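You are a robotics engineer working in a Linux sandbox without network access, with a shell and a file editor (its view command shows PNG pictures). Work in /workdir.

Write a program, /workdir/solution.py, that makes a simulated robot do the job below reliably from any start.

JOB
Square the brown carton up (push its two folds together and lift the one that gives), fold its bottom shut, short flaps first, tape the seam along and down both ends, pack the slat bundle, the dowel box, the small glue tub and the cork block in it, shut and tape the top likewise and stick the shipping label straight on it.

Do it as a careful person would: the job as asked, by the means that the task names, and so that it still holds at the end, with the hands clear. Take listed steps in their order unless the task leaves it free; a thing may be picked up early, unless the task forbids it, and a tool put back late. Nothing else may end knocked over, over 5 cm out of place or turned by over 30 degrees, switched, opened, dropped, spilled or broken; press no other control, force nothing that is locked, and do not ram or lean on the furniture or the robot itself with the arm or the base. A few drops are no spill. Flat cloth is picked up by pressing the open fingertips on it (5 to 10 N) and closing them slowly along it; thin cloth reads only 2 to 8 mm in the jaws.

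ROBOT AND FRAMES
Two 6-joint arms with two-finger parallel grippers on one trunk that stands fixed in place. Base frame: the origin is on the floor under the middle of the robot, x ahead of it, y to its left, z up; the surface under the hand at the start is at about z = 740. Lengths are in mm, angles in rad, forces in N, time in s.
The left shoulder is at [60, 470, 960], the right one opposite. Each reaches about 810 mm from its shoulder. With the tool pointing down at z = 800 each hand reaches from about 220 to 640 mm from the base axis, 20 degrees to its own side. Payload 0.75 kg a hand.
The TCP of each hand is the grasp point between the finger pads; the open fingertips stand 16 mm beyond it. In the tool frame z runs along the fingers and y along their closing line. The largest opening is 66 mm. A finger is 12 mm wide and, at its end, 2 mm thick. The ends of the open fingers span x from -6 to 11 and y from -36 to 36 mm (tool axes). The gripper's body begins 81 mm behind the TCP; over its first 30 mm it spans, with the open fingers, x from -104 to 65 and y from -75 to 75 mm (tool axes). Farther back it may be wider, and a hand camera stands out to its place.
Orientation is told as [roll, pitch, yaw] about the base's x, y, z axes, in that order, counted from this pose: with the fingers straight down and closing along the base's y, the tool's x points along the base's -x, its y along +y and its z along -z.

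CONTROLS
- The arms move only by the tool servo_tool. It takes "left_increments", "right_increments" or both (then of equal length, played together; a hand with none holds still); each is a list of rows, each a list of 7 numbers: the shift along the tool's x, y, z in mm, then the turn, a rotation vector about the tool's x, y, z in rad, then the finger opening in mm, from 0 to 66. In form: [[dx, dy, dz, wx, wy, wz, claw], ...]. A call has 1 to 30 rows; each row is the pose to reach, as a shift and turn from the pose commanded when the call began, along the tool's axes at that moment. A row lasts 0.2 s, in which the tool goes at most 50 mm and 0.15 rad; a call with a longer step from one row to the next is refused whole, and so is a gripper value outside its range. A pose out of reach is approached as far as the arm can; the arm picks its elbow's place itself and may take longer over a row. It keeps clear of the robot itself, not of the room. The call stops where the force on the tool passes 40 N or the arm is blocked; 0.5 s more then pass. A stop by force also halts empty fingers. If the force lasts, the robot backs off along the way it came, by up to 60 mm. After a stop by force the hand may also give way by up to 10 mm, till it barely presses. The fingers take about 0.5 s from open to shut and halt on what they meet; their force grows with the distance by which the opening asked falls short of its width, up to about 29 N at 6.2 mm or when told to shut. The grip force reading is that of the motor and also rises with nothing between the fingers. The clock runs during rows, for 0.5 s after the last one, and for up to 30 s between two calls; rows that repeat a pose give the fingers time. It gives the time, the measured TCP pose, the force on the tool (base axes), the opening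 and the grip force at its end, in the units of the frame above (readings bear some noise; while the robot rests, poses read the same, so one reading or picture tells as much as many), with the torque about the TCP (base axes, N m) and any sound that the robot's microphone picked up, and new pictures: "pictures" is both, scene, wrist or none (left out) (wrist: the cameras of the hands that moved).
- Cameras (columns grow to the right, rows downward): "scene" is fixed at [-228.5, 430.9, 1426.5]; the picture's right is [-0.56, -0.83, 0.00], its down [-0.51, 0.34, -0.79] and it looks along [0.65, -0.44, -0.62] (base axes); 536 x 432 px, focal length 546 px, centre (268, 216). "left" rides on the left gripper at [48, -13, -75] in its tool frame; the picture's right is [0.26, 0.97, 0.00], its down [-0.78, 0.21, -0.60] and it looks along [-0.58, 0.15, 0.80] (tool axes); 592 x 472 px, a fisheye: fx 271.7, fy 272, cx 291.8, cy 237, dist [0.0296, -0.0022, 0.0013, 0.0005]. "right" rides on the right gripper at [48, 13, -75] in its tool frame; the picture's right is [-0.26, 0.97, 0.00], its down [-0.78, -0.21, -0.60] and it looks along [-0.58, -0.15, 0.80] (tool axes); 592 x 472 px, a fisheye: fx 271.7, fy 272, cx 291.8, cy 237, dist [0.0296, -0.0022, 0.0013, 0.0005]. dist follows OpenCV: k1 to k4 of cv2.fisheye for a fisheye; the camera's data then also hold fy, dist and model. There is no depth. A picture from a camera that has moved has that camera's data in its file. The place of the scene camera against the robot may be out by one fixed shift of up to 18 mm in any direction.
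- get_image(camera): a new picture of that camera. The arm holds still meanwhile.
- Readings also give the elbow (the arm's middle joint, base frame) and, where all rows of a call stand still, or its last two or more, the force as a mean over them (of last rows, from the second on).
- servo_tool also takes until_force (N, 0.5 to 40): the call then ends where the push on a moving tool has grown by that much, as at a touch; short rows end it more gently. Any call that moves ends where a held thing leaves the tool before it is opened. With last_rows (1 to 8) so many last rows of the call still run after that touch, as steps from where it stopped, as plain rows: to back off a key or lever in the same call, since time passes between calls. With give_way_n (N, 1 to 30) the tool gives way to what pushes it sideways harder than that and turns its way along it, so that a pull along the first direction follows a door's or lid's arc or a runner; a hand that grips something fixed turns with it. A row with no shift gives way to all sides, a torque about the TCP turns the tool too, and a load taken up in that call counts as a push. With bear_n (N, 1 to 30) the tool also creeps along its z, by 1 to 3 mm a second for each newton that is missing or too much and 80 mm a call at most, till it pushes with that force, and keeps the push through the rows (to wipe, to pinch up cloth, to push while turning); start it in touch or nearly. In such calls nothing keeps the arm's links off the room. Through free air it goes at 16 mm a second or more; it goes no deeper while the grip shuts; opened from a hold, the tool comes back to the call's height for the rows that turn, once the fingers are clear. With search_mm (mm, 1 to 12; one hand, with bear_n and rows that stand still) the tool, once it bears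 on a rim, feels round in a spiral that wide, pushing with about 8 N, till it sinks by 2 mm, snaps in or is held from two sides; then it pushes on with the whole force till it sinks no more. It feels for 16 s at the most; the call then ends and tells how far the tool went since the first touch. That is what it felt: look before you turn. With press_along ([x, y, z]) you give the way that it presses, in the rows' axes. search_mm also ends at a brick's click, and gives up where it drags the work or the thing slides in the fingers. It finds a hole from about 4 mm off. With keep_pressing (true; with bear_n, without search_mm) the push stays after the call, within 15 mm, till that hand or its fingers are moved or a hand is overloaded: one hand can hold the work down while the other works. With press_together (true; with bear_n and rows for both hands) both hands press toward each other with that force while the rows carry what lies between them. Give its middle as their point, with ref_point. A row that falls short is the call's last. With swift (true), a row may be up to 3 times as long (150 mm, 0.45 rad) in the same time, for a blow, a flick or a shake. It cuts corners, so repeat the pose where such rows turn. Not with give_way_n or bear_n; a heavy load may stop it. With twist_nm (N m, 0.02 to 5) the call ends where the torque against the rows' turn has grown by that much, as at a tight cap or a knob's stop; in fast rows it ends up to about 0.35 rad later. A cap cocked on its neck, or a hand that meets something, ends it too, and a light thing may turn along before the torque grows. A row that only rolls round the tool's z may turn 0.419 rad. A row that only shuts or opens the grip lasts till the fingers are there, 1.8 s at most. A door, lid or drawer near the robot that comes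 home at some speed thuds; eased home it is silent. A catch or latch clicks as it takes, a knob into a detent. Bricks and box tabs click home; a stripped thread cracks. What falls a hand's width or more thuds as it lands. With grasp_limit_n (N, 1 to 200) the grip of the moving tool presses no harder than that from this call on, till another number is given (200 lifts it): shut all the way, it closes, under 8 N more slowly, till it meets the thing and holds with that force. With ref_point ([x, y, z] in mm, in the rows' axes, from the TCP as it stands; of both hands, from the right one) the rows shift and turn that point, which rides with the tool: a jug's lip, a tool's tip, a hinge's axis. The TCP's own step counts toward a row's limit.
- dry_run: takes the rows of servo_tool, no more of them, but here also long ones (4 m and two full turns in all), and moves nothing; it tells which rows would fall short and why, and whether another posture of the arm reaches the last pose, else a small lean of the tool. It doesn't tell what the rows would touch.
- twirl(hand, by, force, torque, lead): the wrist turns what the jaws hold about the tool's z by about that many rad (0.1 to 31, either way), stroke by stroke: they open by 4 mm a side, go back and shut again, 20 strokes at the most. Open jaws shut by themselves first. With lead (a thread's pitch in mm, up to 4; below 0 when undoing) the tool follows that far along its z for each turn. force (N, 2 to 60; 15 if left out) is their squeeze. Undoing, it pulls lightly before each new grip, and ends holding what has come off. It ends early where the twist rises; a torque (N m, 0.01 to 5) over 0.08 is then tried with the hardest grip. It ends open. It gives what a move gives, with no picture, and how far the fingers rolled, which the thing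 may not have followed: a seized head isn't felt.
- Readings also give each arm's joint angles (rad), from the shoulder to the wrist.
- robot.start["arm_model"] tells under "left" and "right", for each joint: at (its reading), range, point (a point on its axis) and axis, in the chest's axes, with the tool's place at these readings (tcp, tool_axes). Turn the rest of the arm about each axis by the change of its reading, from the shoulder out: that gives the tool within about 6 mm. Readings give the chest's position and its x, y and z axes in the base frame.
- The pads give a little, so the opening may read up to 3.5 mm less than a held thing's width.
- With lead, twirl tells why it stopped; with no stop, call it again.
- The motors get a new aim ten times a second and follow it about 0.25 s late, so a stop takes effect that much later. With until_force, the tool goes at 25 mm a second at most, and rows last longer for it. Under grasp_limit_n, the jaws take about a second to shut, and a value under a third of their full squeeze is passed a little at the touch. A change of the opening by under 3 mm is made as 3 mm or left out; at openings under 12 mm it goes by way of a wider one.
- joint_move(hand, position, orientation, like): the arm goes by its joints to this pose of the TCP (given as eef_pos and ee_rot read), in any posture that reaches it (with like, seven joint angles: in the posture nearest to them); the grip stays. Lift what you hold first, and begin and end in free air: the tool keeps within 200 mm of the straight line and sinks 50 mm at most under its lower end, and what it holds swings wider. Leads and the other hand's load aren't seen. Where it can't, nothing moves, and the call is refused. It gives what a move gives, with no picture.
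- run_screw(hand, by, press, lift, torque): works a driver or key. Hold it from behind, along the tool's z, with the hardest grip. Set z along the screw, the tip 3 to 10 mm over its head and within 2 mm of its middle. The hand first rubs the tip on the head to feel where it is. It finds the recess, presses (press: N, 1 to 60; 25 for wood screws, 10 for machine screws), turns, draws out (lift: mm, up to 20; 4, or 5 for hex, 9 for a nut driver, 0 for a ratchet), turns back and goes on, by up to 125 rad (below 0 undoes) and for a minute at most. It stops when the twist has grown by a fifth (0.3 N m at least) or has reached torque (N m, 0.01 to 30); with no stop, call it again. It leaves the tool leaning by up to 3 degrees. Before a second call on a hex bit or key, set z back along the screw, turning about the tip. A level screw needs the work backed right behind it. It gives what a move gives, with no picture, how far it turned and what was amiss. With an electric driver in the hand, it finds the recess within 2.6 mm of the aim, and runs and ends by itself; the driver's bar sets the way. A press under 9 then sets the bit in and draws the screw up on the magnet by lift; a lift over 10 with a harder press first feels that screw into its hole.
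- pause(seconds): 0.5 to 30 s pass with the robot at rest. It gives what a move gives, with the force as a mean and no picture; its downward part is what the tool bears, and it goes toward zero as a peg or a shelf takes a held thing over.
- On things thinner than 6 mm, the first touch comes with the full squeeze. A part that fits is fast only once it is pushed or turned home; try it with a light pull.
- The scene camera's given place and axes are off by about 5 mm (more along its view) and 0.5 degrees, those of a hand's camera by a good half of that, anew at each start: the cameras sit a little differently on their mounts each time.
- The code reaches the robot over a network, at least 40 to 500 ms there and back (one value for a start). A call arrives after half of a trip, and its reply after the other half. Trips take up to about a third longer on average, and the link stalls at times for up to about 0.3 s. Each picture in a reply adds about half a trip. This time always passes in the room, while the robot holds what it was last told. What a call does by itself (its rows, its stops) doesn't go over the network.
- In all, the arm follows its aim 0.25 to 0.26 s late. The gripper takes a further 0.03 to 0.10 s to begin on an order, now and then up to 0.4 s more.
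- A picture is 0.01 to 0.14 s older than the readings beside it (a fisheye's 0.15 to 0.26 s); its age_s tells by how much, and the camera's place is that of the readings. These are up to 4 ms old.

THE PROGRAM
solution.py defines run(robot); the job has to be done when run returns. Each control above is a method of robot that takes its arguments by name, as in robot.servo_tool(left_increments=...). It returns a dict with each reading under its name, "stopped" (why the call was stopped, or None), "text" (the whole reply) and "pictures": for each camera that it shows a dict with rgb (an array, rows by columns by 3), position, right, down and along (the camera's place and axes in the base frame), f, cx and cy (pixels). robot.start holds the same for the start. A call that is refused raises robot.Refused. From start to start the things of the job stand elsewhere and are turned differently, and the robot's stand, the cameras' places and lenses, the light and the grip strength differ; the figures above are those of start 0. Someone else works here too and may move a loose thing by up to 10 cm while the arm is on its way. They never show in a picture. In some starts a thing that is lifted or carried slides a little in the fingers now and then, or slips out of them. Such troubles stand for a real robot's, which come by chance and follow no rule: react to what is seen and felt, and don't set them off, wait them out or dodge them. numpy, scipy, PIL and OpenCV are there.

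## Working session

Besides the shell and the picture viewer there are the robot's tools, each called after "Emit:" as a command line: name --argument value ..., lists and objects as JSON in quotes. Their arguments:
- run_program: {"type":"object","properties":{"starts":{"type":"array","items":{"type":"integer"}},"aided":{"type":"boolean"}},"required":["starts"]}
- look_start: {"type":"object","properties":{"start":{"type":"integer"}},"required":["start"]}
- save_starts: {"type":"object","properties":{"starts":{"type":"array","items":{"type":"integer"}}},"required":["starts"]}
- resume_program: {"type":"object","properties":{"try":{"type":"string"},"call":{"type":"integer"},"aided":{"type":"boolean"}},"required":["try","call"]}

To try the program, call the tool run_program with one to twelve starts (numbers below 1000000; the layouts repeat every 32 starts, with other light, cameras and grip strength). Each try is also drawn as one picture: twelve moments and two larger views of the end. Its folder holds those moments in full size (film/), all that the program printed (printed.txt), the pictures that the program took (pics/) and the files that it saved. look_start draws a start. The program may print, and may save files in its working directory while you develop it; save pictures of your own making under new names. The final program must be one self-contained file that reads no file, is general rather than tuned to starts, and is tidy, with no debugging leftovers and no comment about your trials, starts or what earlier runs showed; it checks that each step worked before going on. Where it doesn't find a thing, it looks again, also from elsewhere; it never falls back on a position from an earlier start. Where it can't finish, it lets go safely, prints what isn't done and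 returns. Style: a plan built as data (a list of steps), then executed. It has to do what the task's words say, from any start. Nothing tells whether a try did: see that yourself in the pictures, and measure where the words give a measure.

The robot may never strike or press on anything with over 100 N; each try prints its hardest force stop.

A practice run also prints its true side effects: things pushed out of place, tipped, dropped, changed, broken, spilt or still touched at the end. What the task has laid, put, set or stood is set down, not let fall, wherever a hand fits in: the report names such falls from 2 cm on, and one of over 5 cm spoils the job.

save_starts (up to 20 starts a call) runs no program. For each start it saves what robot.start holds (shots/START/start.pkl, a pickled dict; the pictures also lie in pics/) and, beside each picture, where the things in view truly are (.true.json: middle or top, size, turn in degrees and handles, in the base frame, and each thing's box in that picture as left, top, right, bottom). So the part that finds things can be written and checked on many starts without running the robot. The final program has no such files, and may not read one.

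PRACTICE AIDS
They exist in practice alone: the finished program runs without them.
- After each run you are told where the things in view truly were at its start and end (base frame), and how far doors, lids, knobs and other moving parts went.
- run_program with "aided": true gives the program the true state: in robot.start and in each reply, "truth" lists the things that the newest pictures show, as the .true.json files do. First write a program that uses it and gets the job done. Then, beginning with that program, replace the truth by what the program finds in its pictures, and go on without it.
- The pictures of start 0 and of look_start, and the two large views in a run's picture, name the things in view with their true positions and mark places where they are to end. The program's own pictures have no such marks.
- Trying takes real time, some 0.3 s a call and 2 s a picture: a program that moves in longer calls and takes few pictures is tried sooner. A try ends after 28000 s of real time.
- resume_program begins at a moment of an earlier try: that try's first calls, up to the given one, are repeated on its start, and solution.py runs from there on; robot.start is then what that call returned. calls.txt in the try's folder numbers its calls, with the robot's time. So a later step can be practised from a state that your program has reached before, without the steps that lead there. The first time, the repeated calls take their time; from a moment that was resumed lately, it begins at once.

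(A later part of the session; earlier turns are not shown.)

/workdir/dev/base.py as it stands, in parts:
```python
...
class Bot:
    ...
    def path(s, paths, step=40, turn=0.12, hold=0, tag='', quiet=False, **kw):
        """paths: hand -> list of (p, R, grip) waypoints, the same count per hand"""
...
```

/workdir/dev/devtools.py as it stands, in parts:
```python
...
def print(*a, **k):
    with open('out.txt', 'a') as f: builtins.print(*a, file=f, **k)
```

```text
truly, at the end (base frame, mm): brown carton middle [362.0, -131.0, 787.0], turned 143.0 degrees; shipping label middle [385.0, -95.0, 835.0], turned 55.0 degrees; label feeder middle [569.0, -395.0, 777.0], turned -90.0 degrees; red tape gun middle [514.0, -245.0, 769.0], turned 6.0 degrees; brown carton front top flap middle [385.0, -100.0, 833.0], turned to 90.1 degrees (shut 90.0, open 0.0); brown carton left top flap middle [464.0, -113.0, 829.0], turned to 89.8 degrees (shut 90.0, open 0.0); brown carton left wall middle [495.0, -134.0, 787.0], turned to 87.4 degrees (shut 90.0, open 0.0); brown carton back top flap middle [426.0, -35.0, 833.0], turned to 90.1 degrees (shut 90.0, open 0.0); brown carton right top flap middle [347.0, -22.0, 829.0], turned to 89.8 degrees (shut 90.0, open 0.0)
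truly, parts that move: brown carton left bottom flap turns from 90 (shut) to 0 (open) degrees: 0 at the start, 0 to 93 on the way, 89.7 at the end; brown carton left wall turns from 90 (shut) to 0 (open) degrees: 2 at the start, 2 to 135 on the way, 87.4 at the end; brown carton front bottom flap turns from 90 (shut) to 0 (open) degrees: 0 at the start, -1.5 to 90.3 on the way, 90 at the end; brown carton left top flap turns from 90 (shut) to 0 (open) degrees: 0 at the start, 0 to 99.6 on the way, 89.8 at the end; brown carton back bottom flap turns from 90 (shut) to 0 (open) degrees: 0 at the start, -7 to 90.3 on the way, 90 at the end; brown carton right bottom flap turns from 90 (shut) to 0 (open) degrees: -0 at the start, -0 to 96.9 on the way, 89.7 at the end; brown carton front top flap turns from 90 (shut) to 0 (open) degrees: 0 at the start, -0.7 to 90.3 on the way, 90.1 at the end; brown carton back wall turns from 90 (shut) to 0 (open) degrees: 178 at the start, 45 to 178 on the way, 92.6 at the end

start 1032: the program ran to its end; ended at 1325 s after 693 calls; force stops 0; side effects: none; picture: runs/101_start1032/film.png
truly, at the start (base frame, mm): brown carton middle [500.0, 38.0, 742.0], turned -113.0 degrees; slat bundle middle [480.0, 361.0, 755.0], turned 142.0 degrees; brown carton inside top [464.0, 53.0, 818.0], turned -113.0 degrees; dowel box middle [372.0, 489.0, 757.0], turned 159.0 degrees; small glue tub middle [350.0, 337.0, 757.0], turned 3.0 degrees; cork block middle [605.0, 232.0, 754.0], turned -62.0 degrees; shipping label middle [552.0, -498.0, 815.0], turned -68.0 degrees; brown carton back bottom flap middle [365.0, -68.0, 751.0], turned to 0.0 degrees (shut 90.0, open 0.0); brown carton back wall middle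 [442.0, -100.0, 751.0], turned to 178.0 degrees (shut 90.0, open 0.0); brown carton left bottom flap middle [440.0, 101.0, 748.0], turned to 0.0 degrees (shut 90.0, open 0.0); brown carton front bottom flap middle [423.0, 70.0, 742.0], turned to 0.0 degrees (shut 90.0, open 0.0); brown carton back top flap middle [520.0, -133.0, 751.0], turned to 0.0 degrees (shut 90.0, open 0.0); brown carton left wall middle [514.0, 70.0, 748.0], turned to 2.0 degrees (shut 90.0, open 0.0); brown carton front top flap middle [578.0, 6.0, 742.0], turned to 0.0 degrees (shut 90.0, open 0.0); brown carton left top flap middle [588.0, 39.0, 748.0], turned to 0.0 degrees (shut 90.0, open 0.0); red tape gun middle [512.0, -306.0, 769.0], turned 1.0 degrees
truly, at the end (base frame, mm): brown carton middle [366.0, -132.0, 787.0], turned 146.0 degrees; shipping label middle [389.0, -95.0, 835.0], turned 57.0 degrees; red tape gun middle [511.0, -304.0, 769.0], turned 2.0 degrees; label feeder middle [576.0, -488.0, 777.0], turned -68.0 degrees; brown carton front top flap middle [387.0, -100.0, 833.0], turned to 90.1 degrees (shut 90.0, open 0.0); brown carton left top flap middle [466.0, -109.0, 829.0], turned to 89.8 degrees (shut 90.0, open 0.0); brown carton left wall middle [499.0, -129.0, 787.0], turned to 87.5 degrees (shut 90.0, open 0.0); brown carton back top flap middle [425.0, -33.0, 833.0], turned to 90.1 degrees (shut 90.0, open 0.0); brown carton right top flap middle [346.0, -24.0, 829.0], turned to 89.8 degrees (shut 90.0, open 0.0)
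truly, parts that move: brown carton back bottom flap turns from 90 (shut) to 0 (open) degrees: 0 at the start, -5.7 to 90.3 on the way, 90 at the end; brown carton back wall turns from 90 (shut) to 0 (open) degrees: 178 at the start, 45 to 178 on the way, 92.5 at the end; brown carton left bottom flap turns from 90 (shut) to 0 (open) degrees: 0 at the start, 0 to 98.1 on the way, 89.7 at the end; brown carton front bottom flap turns from 90 (shut) to 0 (open) degrees: 0 at the start, -1.5 to 90.3 on the way, 90 at the end; brown carton back top flap turns from 90 (shut) to 0 (open) degrees: 0 at the start, -4 to 90.3 on the way, 90.1 at the end; brown carton left wall turns from 90 (shut) to 0 (open) degrees: 2 at the start, 2 to 135 on the way, 87.5 at the end; brown carton front top flap turns from 90 (shut) to 0 (open) degrees: 0 at the start, -0.3 to 90.3 on the way, 90.1 at the end; brown carton left top flap turns from 90 (shut) to 0 (open) degrees: 0 at the start, 0 to 97.7 on the way, 89.8 at the end

start 1033: the program ran to its end; ended at 1800 s after 863 calls; force stops 3, the hardest at 40 N; side effects: none; picture: runs/101_start1033/film.png
truly, at the start (base frame, mm): brown carton middle [516.0, -37.0, 742.0], turned -92.0 degrees; slat bundle middle [433.0, 175.0, 755.0], turned -1.0 degrees; brown carton inside top [476.0, -35.0, 818.0], turned -92.0 degrees; dowel box middle [434.0, 341.0, 757.0], turned 102.0 degrees; small glue tub middle [639.0, 296.0, 757.0], turned 82.0 degrees; cork block middle [571.0, 197.0, 754.0], turned 129.0 degrees; shipping label middle [534.0, -564.0, 815.0], turned -117.0 degrees; brown carton back bottom flap middle [426.0, -183.0, 751.0], turned to 0.0 degrees (shut 90.0, open 0.0); brown carton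 back wall middle [510.0, -187.0, 751.0], turned to 178.0 degrees (shut 90.0, open 0.0); brown carton front bottom flap middle [432.0, -34.0, 742.0], turned to 0.0 degrees (shut 90.0, open 0.0); brown carton left bottom flap middle [437.0, 1.0, 748.0], turned to 0.0 degrees (shut 90.0, open 0.0); brown carton left wall middle [517.0, -2.0, 748.0], turned to 2.0 degrees (shut 90.0, open 0.0); brown carton back top flap middle [594.0, -190.0, 751.0], turned to 0.0 degrees (shut 90.0, open 0.0); brown carton front top flap middle [600.0, -40.0, 742.0], turned to 0.0 degrees (shut 90.0, open 0.0); brown carton left top flap middle [597.0, -5.0, 748.0], turned to 0.0 degrees (shut 90.0, open 0.0); red tape gun middle [509.0, -398.0, 769.0], turned -3.0 degrees
truly, at the end (base frame, mm): brown carton middle [358.0, -125.0, 787.0], turned 140.0 degrees; shipping label middle [381.0, -79.0, 835.0], turned -128.0 degrees; red tape gun middle [513.0, -402.0, 769.0], turned -10.0 degrees; label feeder middle [498.0, -573.0, 777.0], turned -111.0 degrees; brown carton left top flap middle [461.0, -113.0, 829.0], turned to 89.8 degrees (shut 90.0, open 0.0); brown carton front top flap middle [383.0, -96.0, 833.0], turned to 90.1 degrees (shut 90.0, open 0.0); brown carton left wall middle [491.0, -136.0, 787.0], turned to 87.4 degrees (shut 90.0, open 0.0); brown carton back top flap middle [428.0, -33.0, 833.0], turned to 90.1 degrees (shut 90.0, open 0.0)
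truly, parts that move: brown carton back bottom flap turns from 90 (shut) to 0 (open) degrees: 0 at the start, -7.5 to 90.3 on the way, 90 at the end; brown carton back wall turns from 90 (shut) to 0 (open) degrees: 178 at the start, 45 to 178 on the way, 92.6 at the end; brown carton front bottom flap turns from 90 (shut) to 0 (open) degrees: 0 at the start, -1.5 to 90.3 on the way, 90 at the end; brown carton left bottom flap turns from 90 (shut) to 0 (open) degrees: 0 at the start, 0 to 96.6 on the way, 89.7 at the end; brown carton left wall turns from 90 (shut) to 0 (open) degrees: 2 at the start, 2 to 135 on the way, 87.4 at the end; brown carton back top flap turns from 90 (shut) to 0 (open) degrees: 0 at the start, -4.2 to 90.3 on the way, 90.1 at the end; brown carton front top flap turns from 90 (shut) to 0 (open) degrees: 0 at the start, -1.7 to 90.3 on the way, 90.1 at the end; brown carton left top flap turns from 90 (shut) to 0 (open) degrees: 0 at the start, 0 to 99.7 on the way, 89.8 at the end
Trying to square the carton up: the carton is not where it should be.
Trying to stick the label on: stopped in row 14 (right hand): the force on the tool passed its limit at 40 N (the readings are from after the stop); the commanded pose is now the measured one.
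Trying to stick the label on: stopped in row 7 (right hand): the force on the tool passed its limit at 40 N (the readings are from after the stop); the commanded pose is now the measured one.
Trying to stick the label on: stopped in row 7 (right hand): the force on the tool passed its limit at 40 N (the readings are from after the stop); the commanded pose is now the measured one.

start 1034: the program ran to its end; ended at 963 s after 481 calls; force stops 2, the hardest at 40 N; side effects: none; picture: runs/101_start1034/film.png
truly, at the start (base frame, mm): brown carton middle [330.0, 74.0, 742.0], turned -95.0 degrees; slat bundle middle [370.0, 307.0, 755.0], turned 158.0 degrees; brown carton inside top [290.0, 78.0, 818.0], turned -95.0 degrees; dowel box middle [331.0, 418.0, 757.0], turned -168.0 degrees; small glue tub middle [510.0, 393.0, 757.0], turned -55.0 degrees; cork block middle [574.0, 178.0, 754.0], turned 155.0 degrees; shipping label middle [503.0, -483.0, 815.0], turned -92.0 degrees; brown carton back wall middle [317.0, -75.0, 751.0], turned to 178.0 degrees (shut 90.0, open 0.0); brown carton back top flap middle [400.0, -82.0, 751.0], turned to 0.0 degrees (shut 90.0, open 0.0); brown carton back bottom flap middle [233.0, -68.0, 751.0], turned to 0.0 degrees (shut 90.0, open 0.0); brown carton front top flap middle [413.0, 67.0, 742.0], turned to 0.0 degrees (shut 90.0, open 0.0); brown carton left wall middle [333.0, 109.0, 748.0], turned to 2.0 degrees (shut 90.0, open 0.0); brown carton left top flap middle [412.0, 102.0, 748.0], turned to 0.0 degrees (shut 90.0, open 0.0); brown carton front bottom flap middle [246.0, 81.0, 742.0], turned to 0.0 degrees (shut 90.0, open 0.0); red tape gun middle [448.0, -270.0, 769.0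], turned 16.0 degrees; brown carton left bottom flap middle [253.0, 116.0, 748.0], turned to 0.0 degrees (shut 90.0, open 0.0)
truly, at the end (base frame, mm): brown carton middle [285.0, -87.0, 861.0], turned -32.0 degrees; slat bundle middle [370.0, 307.0, 755.0], turned 158.0 degrees; brown carton inside top [326.0, -22.0, 901.0], turned -32.0 degrees; dowel box middle [331.0, 418.0, 757.0], turned -168.0 degrees; small glue tub middle [510.0, 393.0, 757.0], turned -55.0 degrees; cork block middle [574.0, 178.0, 754.0], turned 155.0 degrees; shipping label middle [503.0, -483.0, 815.0], turned -92.0 degrees; brown carton left bottom flap middle [263.0, 17.0, 905.0], turned to 87.2 degrees (shut 90.0, open 0.0); brown carton front bottom flap middle [301.0, -61.0, 931.0], turned to 51.8 degrees (shut 90.0, open 0.0); brown carton back bottom flap middle [351.0, 18.0, 931.0], turned to 51.9 degrees (shut 90.0, open 0.0); brown carton left wall middle [231.0, 37.0, 861.0], turned to 89.8 degrees (shut 90.0, open 0.0); brown carton right bottom flap middle [389.0, -60.0, 905.0], turned to 87.2 degrees (shut 90.0, open 0.0); brown carton back wall middle [367.0, 44.0, 861.0], turned to 90.2 degrees (shut 90.0, open 0.0); brown carton left top flap middle [231.0, 38.0, 782.0], turned to -0.1 degrees (shut 90.0, open 0.0); brown carton right wall middle [421.0, -80.0, 861.0], turned to 89.8 degrees (shut 90.0, open 0.0); brown carton front top flap middle [286.0, -86.0, 778.0], turned to 1.4 degrees (shut 90.0, open 0.0)
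truly, parts that move: brown carton back wall turns from 90 (shut) to 0 (open) degrees: 178 at the start, 45 to 178 on the way, 90.2 at the end; brown carton back top flap turns from 90 (shut) to 0 (open) degrees: 0 at the start, -3.9 to 2.9 on the way, 1.4 at the end; brown carton back bottom flap turns from 90 (shut) to 0 (open) degrees: 0 at the start, -7.6 to 90.3 on the way, 51.9 at the end; brown carton front top flap turns from 90 (shut) to 0 (open) degrees: 0 at the start, -1.3 to 5.8 on the way, 1.4 at the end; brown carton left wall turns from 90 (shut) to 0 (open) degrees: 2 at the start, 2 to 135 on the way, 89.8 at the end; brown carton left top flap turns from 90 (shut) to 0 (open) degrees: 0 at the start, -0.1 to 0 on the way, -0.1 at the end; brown carton front bottom flap turns from 90 (shut) to 0 (open) degrees: 0 at the start, -1.5 to 90.3 on the way, 51.8 at the end; brown carton left bottom flap turns from 90 (shut) to 0 (open) degrees: 0 at the start, 0 to 92.3 on the way, 87.2 at the end
Trying to square the carton up: the gun is not seen lying on the table.
Trying to shut and tape the bottom: stopped in row 2 (right hand): the force on the tool passed its limit at 40 N (the readings are from after the stop); the commanded pose is now the measured one.
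Trying to shut and tape the bottom: the gun is not seen lying on the table.
Trying to shut and tape the bottom: stopped in row 3 (right hand): the force on the tool passed its limit at 40 N (the readings are from after the stop); the commanded pose is now the measured one.
Trying to shut and tape the bottom: the gun is not seen lying on the table.
Not done: shut and tape the bottom; turn the carton over; pack the slat bundle; pack the dowel box; pack the glue tub; pack the cork block; shut and tape the top; stick the label on; press the label on; tidy up

start 1043: the program ran to its end; ended at 1774 s after 767 calls; force stops 0; side effects: none; picture: runs/101_start1043/film.png
truly, at the start (base frame, mm): brown carton middle [320.0, -34.0, 742.0], turned -97.0 degrees; slat bundle middle [457.0, 171.0, 755.0], turned -9.0 degrees; brown carton inside top [281.0, -29.0, 818.0], turned -97.0 degrees; dowel box middle [517.0, 351.0, 757.0], turned -57.0 degrees; small glue tub middle [559.0, 32.0, 757.0], turned -53.0 degrees; cork block middle [354.0, 304.0, 754.0], turned -83.0 degrees; shipping label middle [508.0, -571.0, 815.0], turned -83.0 degrees; brown carton back wall middle [301.0, -182.0, 751.0], turned to 178.0 degrees (shut 90.0, open 0.0); brown carton back top flap middle [384.0, -193.0, 751.0], turned to 0.0 degrees (shut 90.0, open 0.0); brown carton front top flap middle [403.0, -44.0, 742.0], turned to 0.0 degrees (shut 90.0, open 0.0); brown carton left wall middle [325.0, 1.0, 748.0], turned to 2.0 degrees (shut 90.0, open 0.0); brown carton left top flap middle [404.0, -9.0, 748.0], turned to 0.0 degrees (shut 90.0, open 0.0); brown carton right wall middle [297.0, -217.0, 744.0], turned to 2.0 degrees (shut 90.0, open 0.0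); brown carton back bottom flap middle [218.0, -172.0, 751.0], turned to 0.0 degrees (shut 90.0, open 0.0); brown carton right top flap middle [376.0, -227.0, 744.0], turned to -0.0 degrees (shut 90.0, open 0.0); brown carton front bottom flap middle [237.0, -23.0, 742.0], turned to 0.0 degrees (shut 90.0, open 0.0)
truly, at the end (base frame, mm): brown carton middle [356.0, -126.0, 787.0], turned 146.0 degrees; shipping label middle [378.0, -90.0, 835.0], turned 55.0 degrees; red tape gun middle [502.0, -405.0, 769.0], turned -3.0 degrees; label feeder middle [534.0, -568.0, 777.0], turned -83.0 degrees; brown carton front top flap middle [377.0, -94.0, 833.0], turned to 90.1 degrees (shut 90.0, open 0.0); brown carton left top flap middle [456.0, -104.0, 829.0], turned to 89.8 degrees (shut 90.0, open 0.0); brown carton left wall middle [489.0, -124.0, 787.0], turned to 87.4 degrees (shut 90.0, open 0.0); brown carton back top flap middle [416.0, -27.0, 833.0], turned to 90.1 degrees (shut 90.0, open 0.0); brown carton right top flap middle [336.0, -18.0, 829.0], turned to 89.8 degrees (shut 90.0, open 0.0)
truly, parts that move: brown carton back wall turns from 90 (shut) to 0 (open) degrees: 178 at the start, 45 to 178 on the way, 92.6 at the end; brown carton back top flap turns from 90 (shut) to 0 (open) degrees: 0 at the start, -4.2 to 90.3 on the way, 90.1 at the end; brown carton front top flap turns from 90 (shut) to 0 (open) degrees: 0 at the start, -0.2 to 90.3 on the way, 90.1 at the end; brown carton left wall turns from 90 (shut) to 0 (open) degrees: 2 at the start, 2 to 135 on the way, 87.4 at the end; brown carton left top flap turns from 90 (shut) to 0 (open) degrees: 0 at the start, 0 to 98.1 on the way, 89.8 at the end; brown carton right wall turns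 from 90 (shut) to 0 (open) degrees: 2 at the start, 2 to 135 on the way, 87.4 at the end; brown carton back bottom flap turns from 90 (shut) to 0 (open) degrees: 0 at the start, -5.7 to 90.3 on the way, 90 at the end; brown carton right top flap turns from 90 (shut) to 0 (open) degrees: -0 at the start, -0 to 102.3 on the way, 89.8 at the end

start 1049: the program ran to its end; ended at 1450 s after 737 calls; force stops 0; side effects: none; picture: runs/101_start1049/film.png
truly, at the start (base frame, mm): brown carton middle [406.0, 24.0, 742.0], turned -83.0 degrees; slat bundle middle [613.0, 396.0, 755.0], turned -6.0 degrees; brown carton inside top [367.0, 19.0, 818.0], turned -83.0 degrees; dowel box middle [630.0, 198.0, 757.0], turned -87.0 degrees; small glue tub middle [496.0, 197.0, 757.0], turned 3.0 degrees; cork block middle [318.0, 439.0, 754.0], turned 23.0 degrees; shipping label middle [409.0, -521.0, 815.0], turned -107.0 degrees; brown carton back bottom flap middle [342.0, -135.0, 751.0], turned to 0.0 degrees (shut 90.0, open 0.0); brown carton back wall middle [425.0, -125.0, 751.0], turned to 178.0 degrees (shut 90.0, open 0.0); brown carton front bottom flap middle [323.0, 14.0, 742.0], turned to 0.0 degrees (shut 90.0, open 0.0); brown carton left bottom flap middle [322.0, 49.0, 748.0], turned to 0.0 degrees (shut 90.0, open 0.0); brown carton left wall middle [401.0, 59.0, 748.0], turned to 2.0 degrees (shut 90.0, open 0.0); brown carton back top flap middle [508.0, -114.0, 751.0], turned to 0.0 degrees (shut 90.0, open 0.0); brown carton front top flap middle [489.0, 35.0, 742.0], turned to 0.0 degrees (shut 90.0, open 0.0); brown carton left top flap middle [481.0, 69.0, 748.0], turned to 0.0 degrees (shut 90.0, open 0.0);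 red tape gun middle [513.0, -339.0, 769.0], turned -1.0 degrees
truly, at the end (base frame, mm): brown carton middle [351.0, -117.0, 787.0], turned 144.0 degrees; shipping label middle [381.0, -91.0, 835.0], turned 56.0 degrees; label feeder middle [434.0, -529.0, 777.0], turned -107.0 degrees; red tape gun middle [522.0, -344.0, 769.0], turned 1.0 degrees; brown carton front top flap middle [373.0, -86.0, 833.0], turned to 90.1 degrees (shut 90.0, open 0.0); brown carton left top flap middle [453.0, -98.0, 829.0], turned to 89.8 degrees (shut 90.0, open 0.0); brown carton left wall middle [484.0, -119.0, 787.0], turned to 87.9 degrees (shut 90.0, open 0.0); brown carton back top flap middle [414.0, -21.0, 833.0], turned to 90.1 degrees (shut 90.0, open 0.0)
truly, parts that move: brown carton back bottom flap turns from 90 (shut) to 0 (open) degrees: 0 at the start, -6.6 to 90.3 on the way, 90 at the end; brown carton back wall turns from 90 (shut) to 0 (open) degrees: 178 at the start, 45 to 178 on the way, 92.1 at the end; brown carton front bottom flap turns from 90 (shut) to 0 (open) degrees: 0 at the start, -1.5 to 90.3 on the way, 90 at the end; brown carton left bottom flap turns from 90 (shut) to 0 (open) degrees: 0 at the start, 0 to 96.6 on the way, 89.7 at the end; brown carton left wall turns from 90 (shut) to 0 (open) degrees: 2 at the start, 2 to 135 on the way, 87.9 at the end; brown carton back top flap turns from 90 (shut) to 0 (open) degrees: 0 at the start, -3.6 to 90.3 on the way, 90.1 at the end; brown carton front top flap turns from 90 (shut) to 0 (open) degrees: 0 at the start, -0.6 to 90.3 on the way, 90.1 at the end; brown carton left top flap turns from 90 (shut) to 0 (open) degrees: 0 at the start, 0 to 97.9 on the way, 89.8 at the end
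```

```bash
cd /workdir; cat > pv.py <<'E'
"""pv.py RUN START CALLS [cols scale]: tiles the program's own pictures (a-b ranges, optional :camera)"""
import sys, glob, cv2, numpy as np, os
run, s = int(sys.argv[1]), sys.argv[2]; d = f'/workdir/runs/{run:03d}_start{s}/pics'
fs = sorted(glob.glob(d + '/*.png')); sel = []
for spec in sys.argv[3].split(','):
    r, _, cam = spec.partition(':'); a, _, b = r.partition('-'); a = int(a); b = int(b or a)
    sel += [f for f in fs if a <= int(os.path.basename(f).split('_')[0]) <= b and os.path.basename(f).split('_')[1].startswith(cam)]
cols = int(sys.argv[4]) if len(sys.argv) > 4 else 4; sc = float(sys.argv[5]) if len(sys.argv) > 5 else .5
W, H = int(592 * sc), int(472 * sc); M = np.zeros((H * ((len(sel) + cols - 1) // cols), W * cols, 3), np.uint8)
for k, f in enumerate(sel):
    im = cv2.resize(cv2.imread(f), None, fx=sc, fy=sc, interpolation=cv2.INTER_AREA)[:H, :W]
    cv2.putText(im, os.path.basename(f)[:-4], (3, 14), 0, .5, (0, 255, 255), 1); M[k // cols * H:k // cols * H + im.shape[0], k % cols * W:k % cols * W + im.shape[1]] = im
if os.path.exists('/workdir/v/a.png'): os.remove('/workdir/v/a.png')
cv2.imwrite('/workdir/v/a.png', M); print(len(sel))
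E
for s in 1020 1034; do echo == $s; ls runs/101_start$s/pics | grep png | sed 's/_\(.\).*/\1/' | tr '\n' ' '; echo; done
```

```text
== 1020
000l 000r 000s 005l 006r 010l 011r 015l 016r 019l 020r 022l 023r 027l 028r 031l 032r 036l 037r 040l 041r 043l 044r 047l 048r 050l 051r 054l 055r 056s 059l 060r 064l 065r 069l 070r 073l 074r 076l 077r 081l 082r 085l 086r 088l 090r 092l 093r 096l 097r 099l 100r 102l 103r 106l 107r 108s 111l 112r 116l 117r 121l 122r 124l 125r 127l 128r 132l 133r 135l 136r 140l 141r 143l 144r 146l 147r 150l 151r 153l 154r 156l 157r 158s 169s 170l 171r 183s 184l 185r 195s 196l 197r 198s 199l 200r 210s 211l 212r 216s 217l 218r 223s 224l 225r 238s 239l 240r 245s 246l 247r 251s 252l 253r 257s 258l 259r 267s 268l 269r 272s 273l 274r 278s 279l 280r 284s 285l 286r 287s 288r 308s 309l 310r 311s 312l 313r 318s 319l 320r 323s 324l 325r 329s 330l 331r 335s 336l 337r 338s 339r 359s 360l 361r 362s 363l 364r 367s 368l 369r 372s 373l 374r 377s 378l 379r 383s 384l 385r 386s 387r 391s 392r 398s 399r 410s 411l 412r 413s 414r 420s 421l 422r 423s 424r 433s 434l 435r 439s 440l 441r 442s 443r 462s 463l 464r 465s 466l 467r 470s 471r 478s 479r 487s 488l 489r 494s 495l 496r 502s 503l 504r 505s 506r 
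== 1034
000l 000r 000s 005l 006r 010l 011r 015l 016r 019l 020r 022l 023r 027l 028r 031l 032r 036l 037r 040l 041r 043l 044r 047l 048r 050l 051r 054l 055r 056s 057s 058r 063s 064r 068s 069r 077s 078r 083s 084r 092s 093r 096s 097r 100s 101r 104s 105r 123s 124l 125r 126s 127l 128r 138s 139l 140r 152s 153l 154r 166s 167l 168r 179s 180l 181r 190s 191l 192r 193s 194l 195r 203s 204l 205r 209s 210l 211r 216s 217l 218r 227s 228l 229r 234s 235l 236r 239s 240l 241r 245s 246l 247r 254s 255l 256r 259s 260l 261r 266s 267l 268r 272s 273l 274r 275s 276r 282s 283r 286s 287r 290s 291r 294s 295r 299s 300r 303s 304r 325s 326l 327r 328s 329l 330r 333s 334l 335r 338s 339l 340r 343s 344l 345r 349s 350l 351r 352s 353r 357s 358r 361s 362r 365s 366r 369s 370r 385s 386l 387r 388s 389l 390r 395s 396l 397r 400s 401l 402r 405s 406l 407r 411s 412l 413r 414s 415r 421s 422r 426s 427r 430s 431r 451s 452l 453r 454s 455l 456r 459s 460l 461r 464s 465l 466r 469s 470l 471r 475s 476l 477r 478s 479r 483s 484r 487s 488r 491s 492r 496s 497r 
```

View /workdir/runs/101_start1034/film.png

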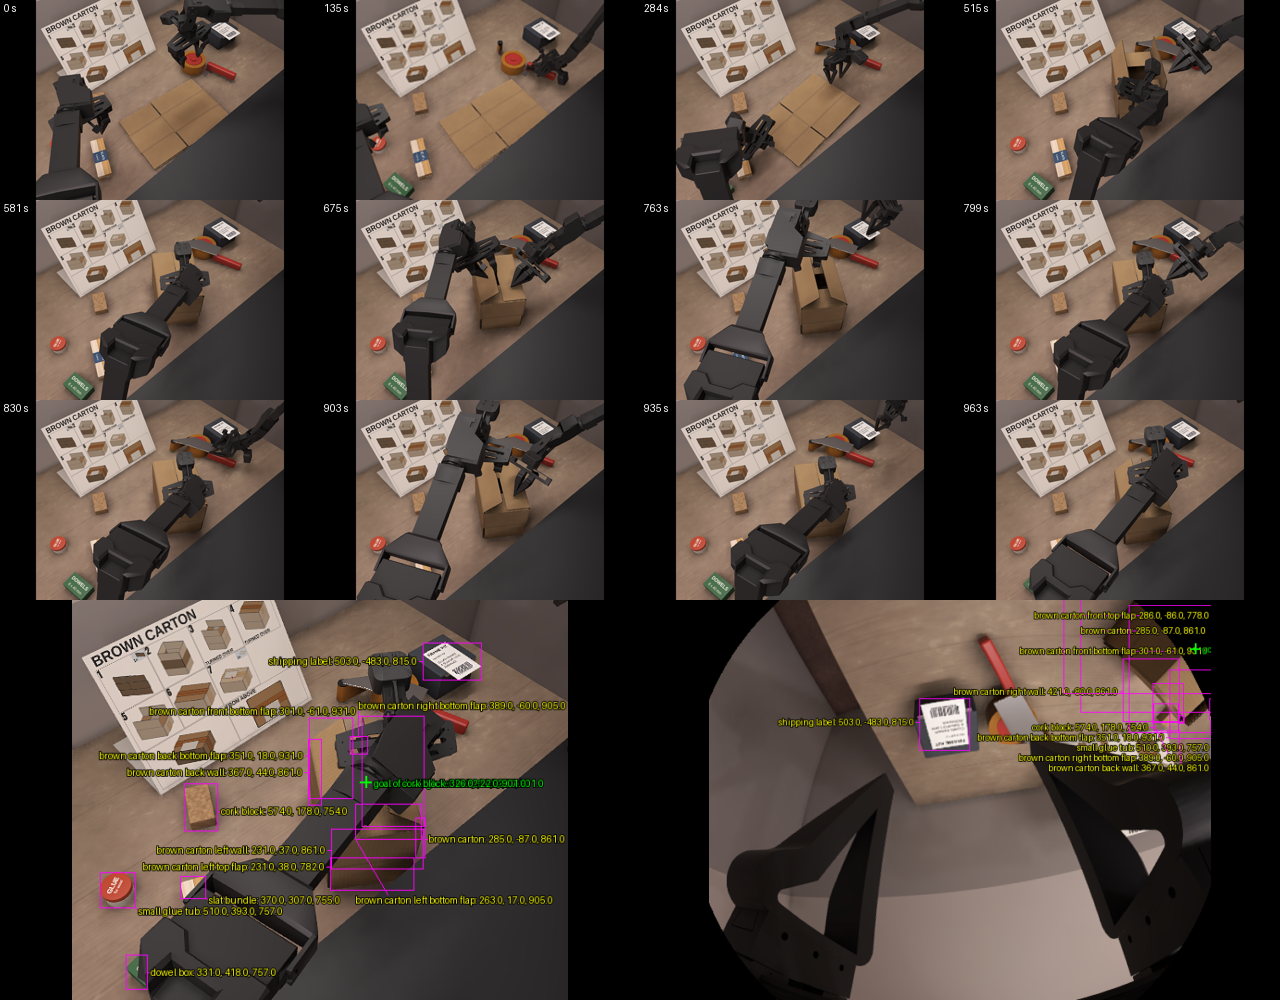

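```bash
cd /workdir && ls && wc -l src/*
```

```text
__pycache__
bak
cal1.py
cal2.py
cal3.py
cal4.py
cal5.py
cols.py
ct.py
da.sh
dc.sh
design.py
design2.py
design3.py
dev
dry.py
dryall.py
extra.json
f.py
fin.sh
g.py
gd.py
gt.py
id1.py
mk.sh
mont.py
mv.py
o.sh
o2.py
ob.pkl
off.py
ortho.py
out.sh
pe.py
pe2.py
pe3.py
pics
pl.py
plane.py
pt1.py
pt2.py
pt2d.py
pt3.py
pt4.py
pt4d.py
pt4s.py
pt5.py
pt6.py
pv.py
py
rp.py
runs
shots
solution.py
src
start0
sub.py
t1.py
t2.py
t3.py
t4.py
tipfit.py
v
   132 src/a_geom.py
   302 src/b_robot.py
   120 src/c_view.py
   188 src/d_plan.py
    98 src/e_things.py
   287 src/f_moves.py
   281 src/g_sight.py
   146 src/h_state.py
   840 src/i_steps.py
    71 src/j_main.py
  2465 total
```

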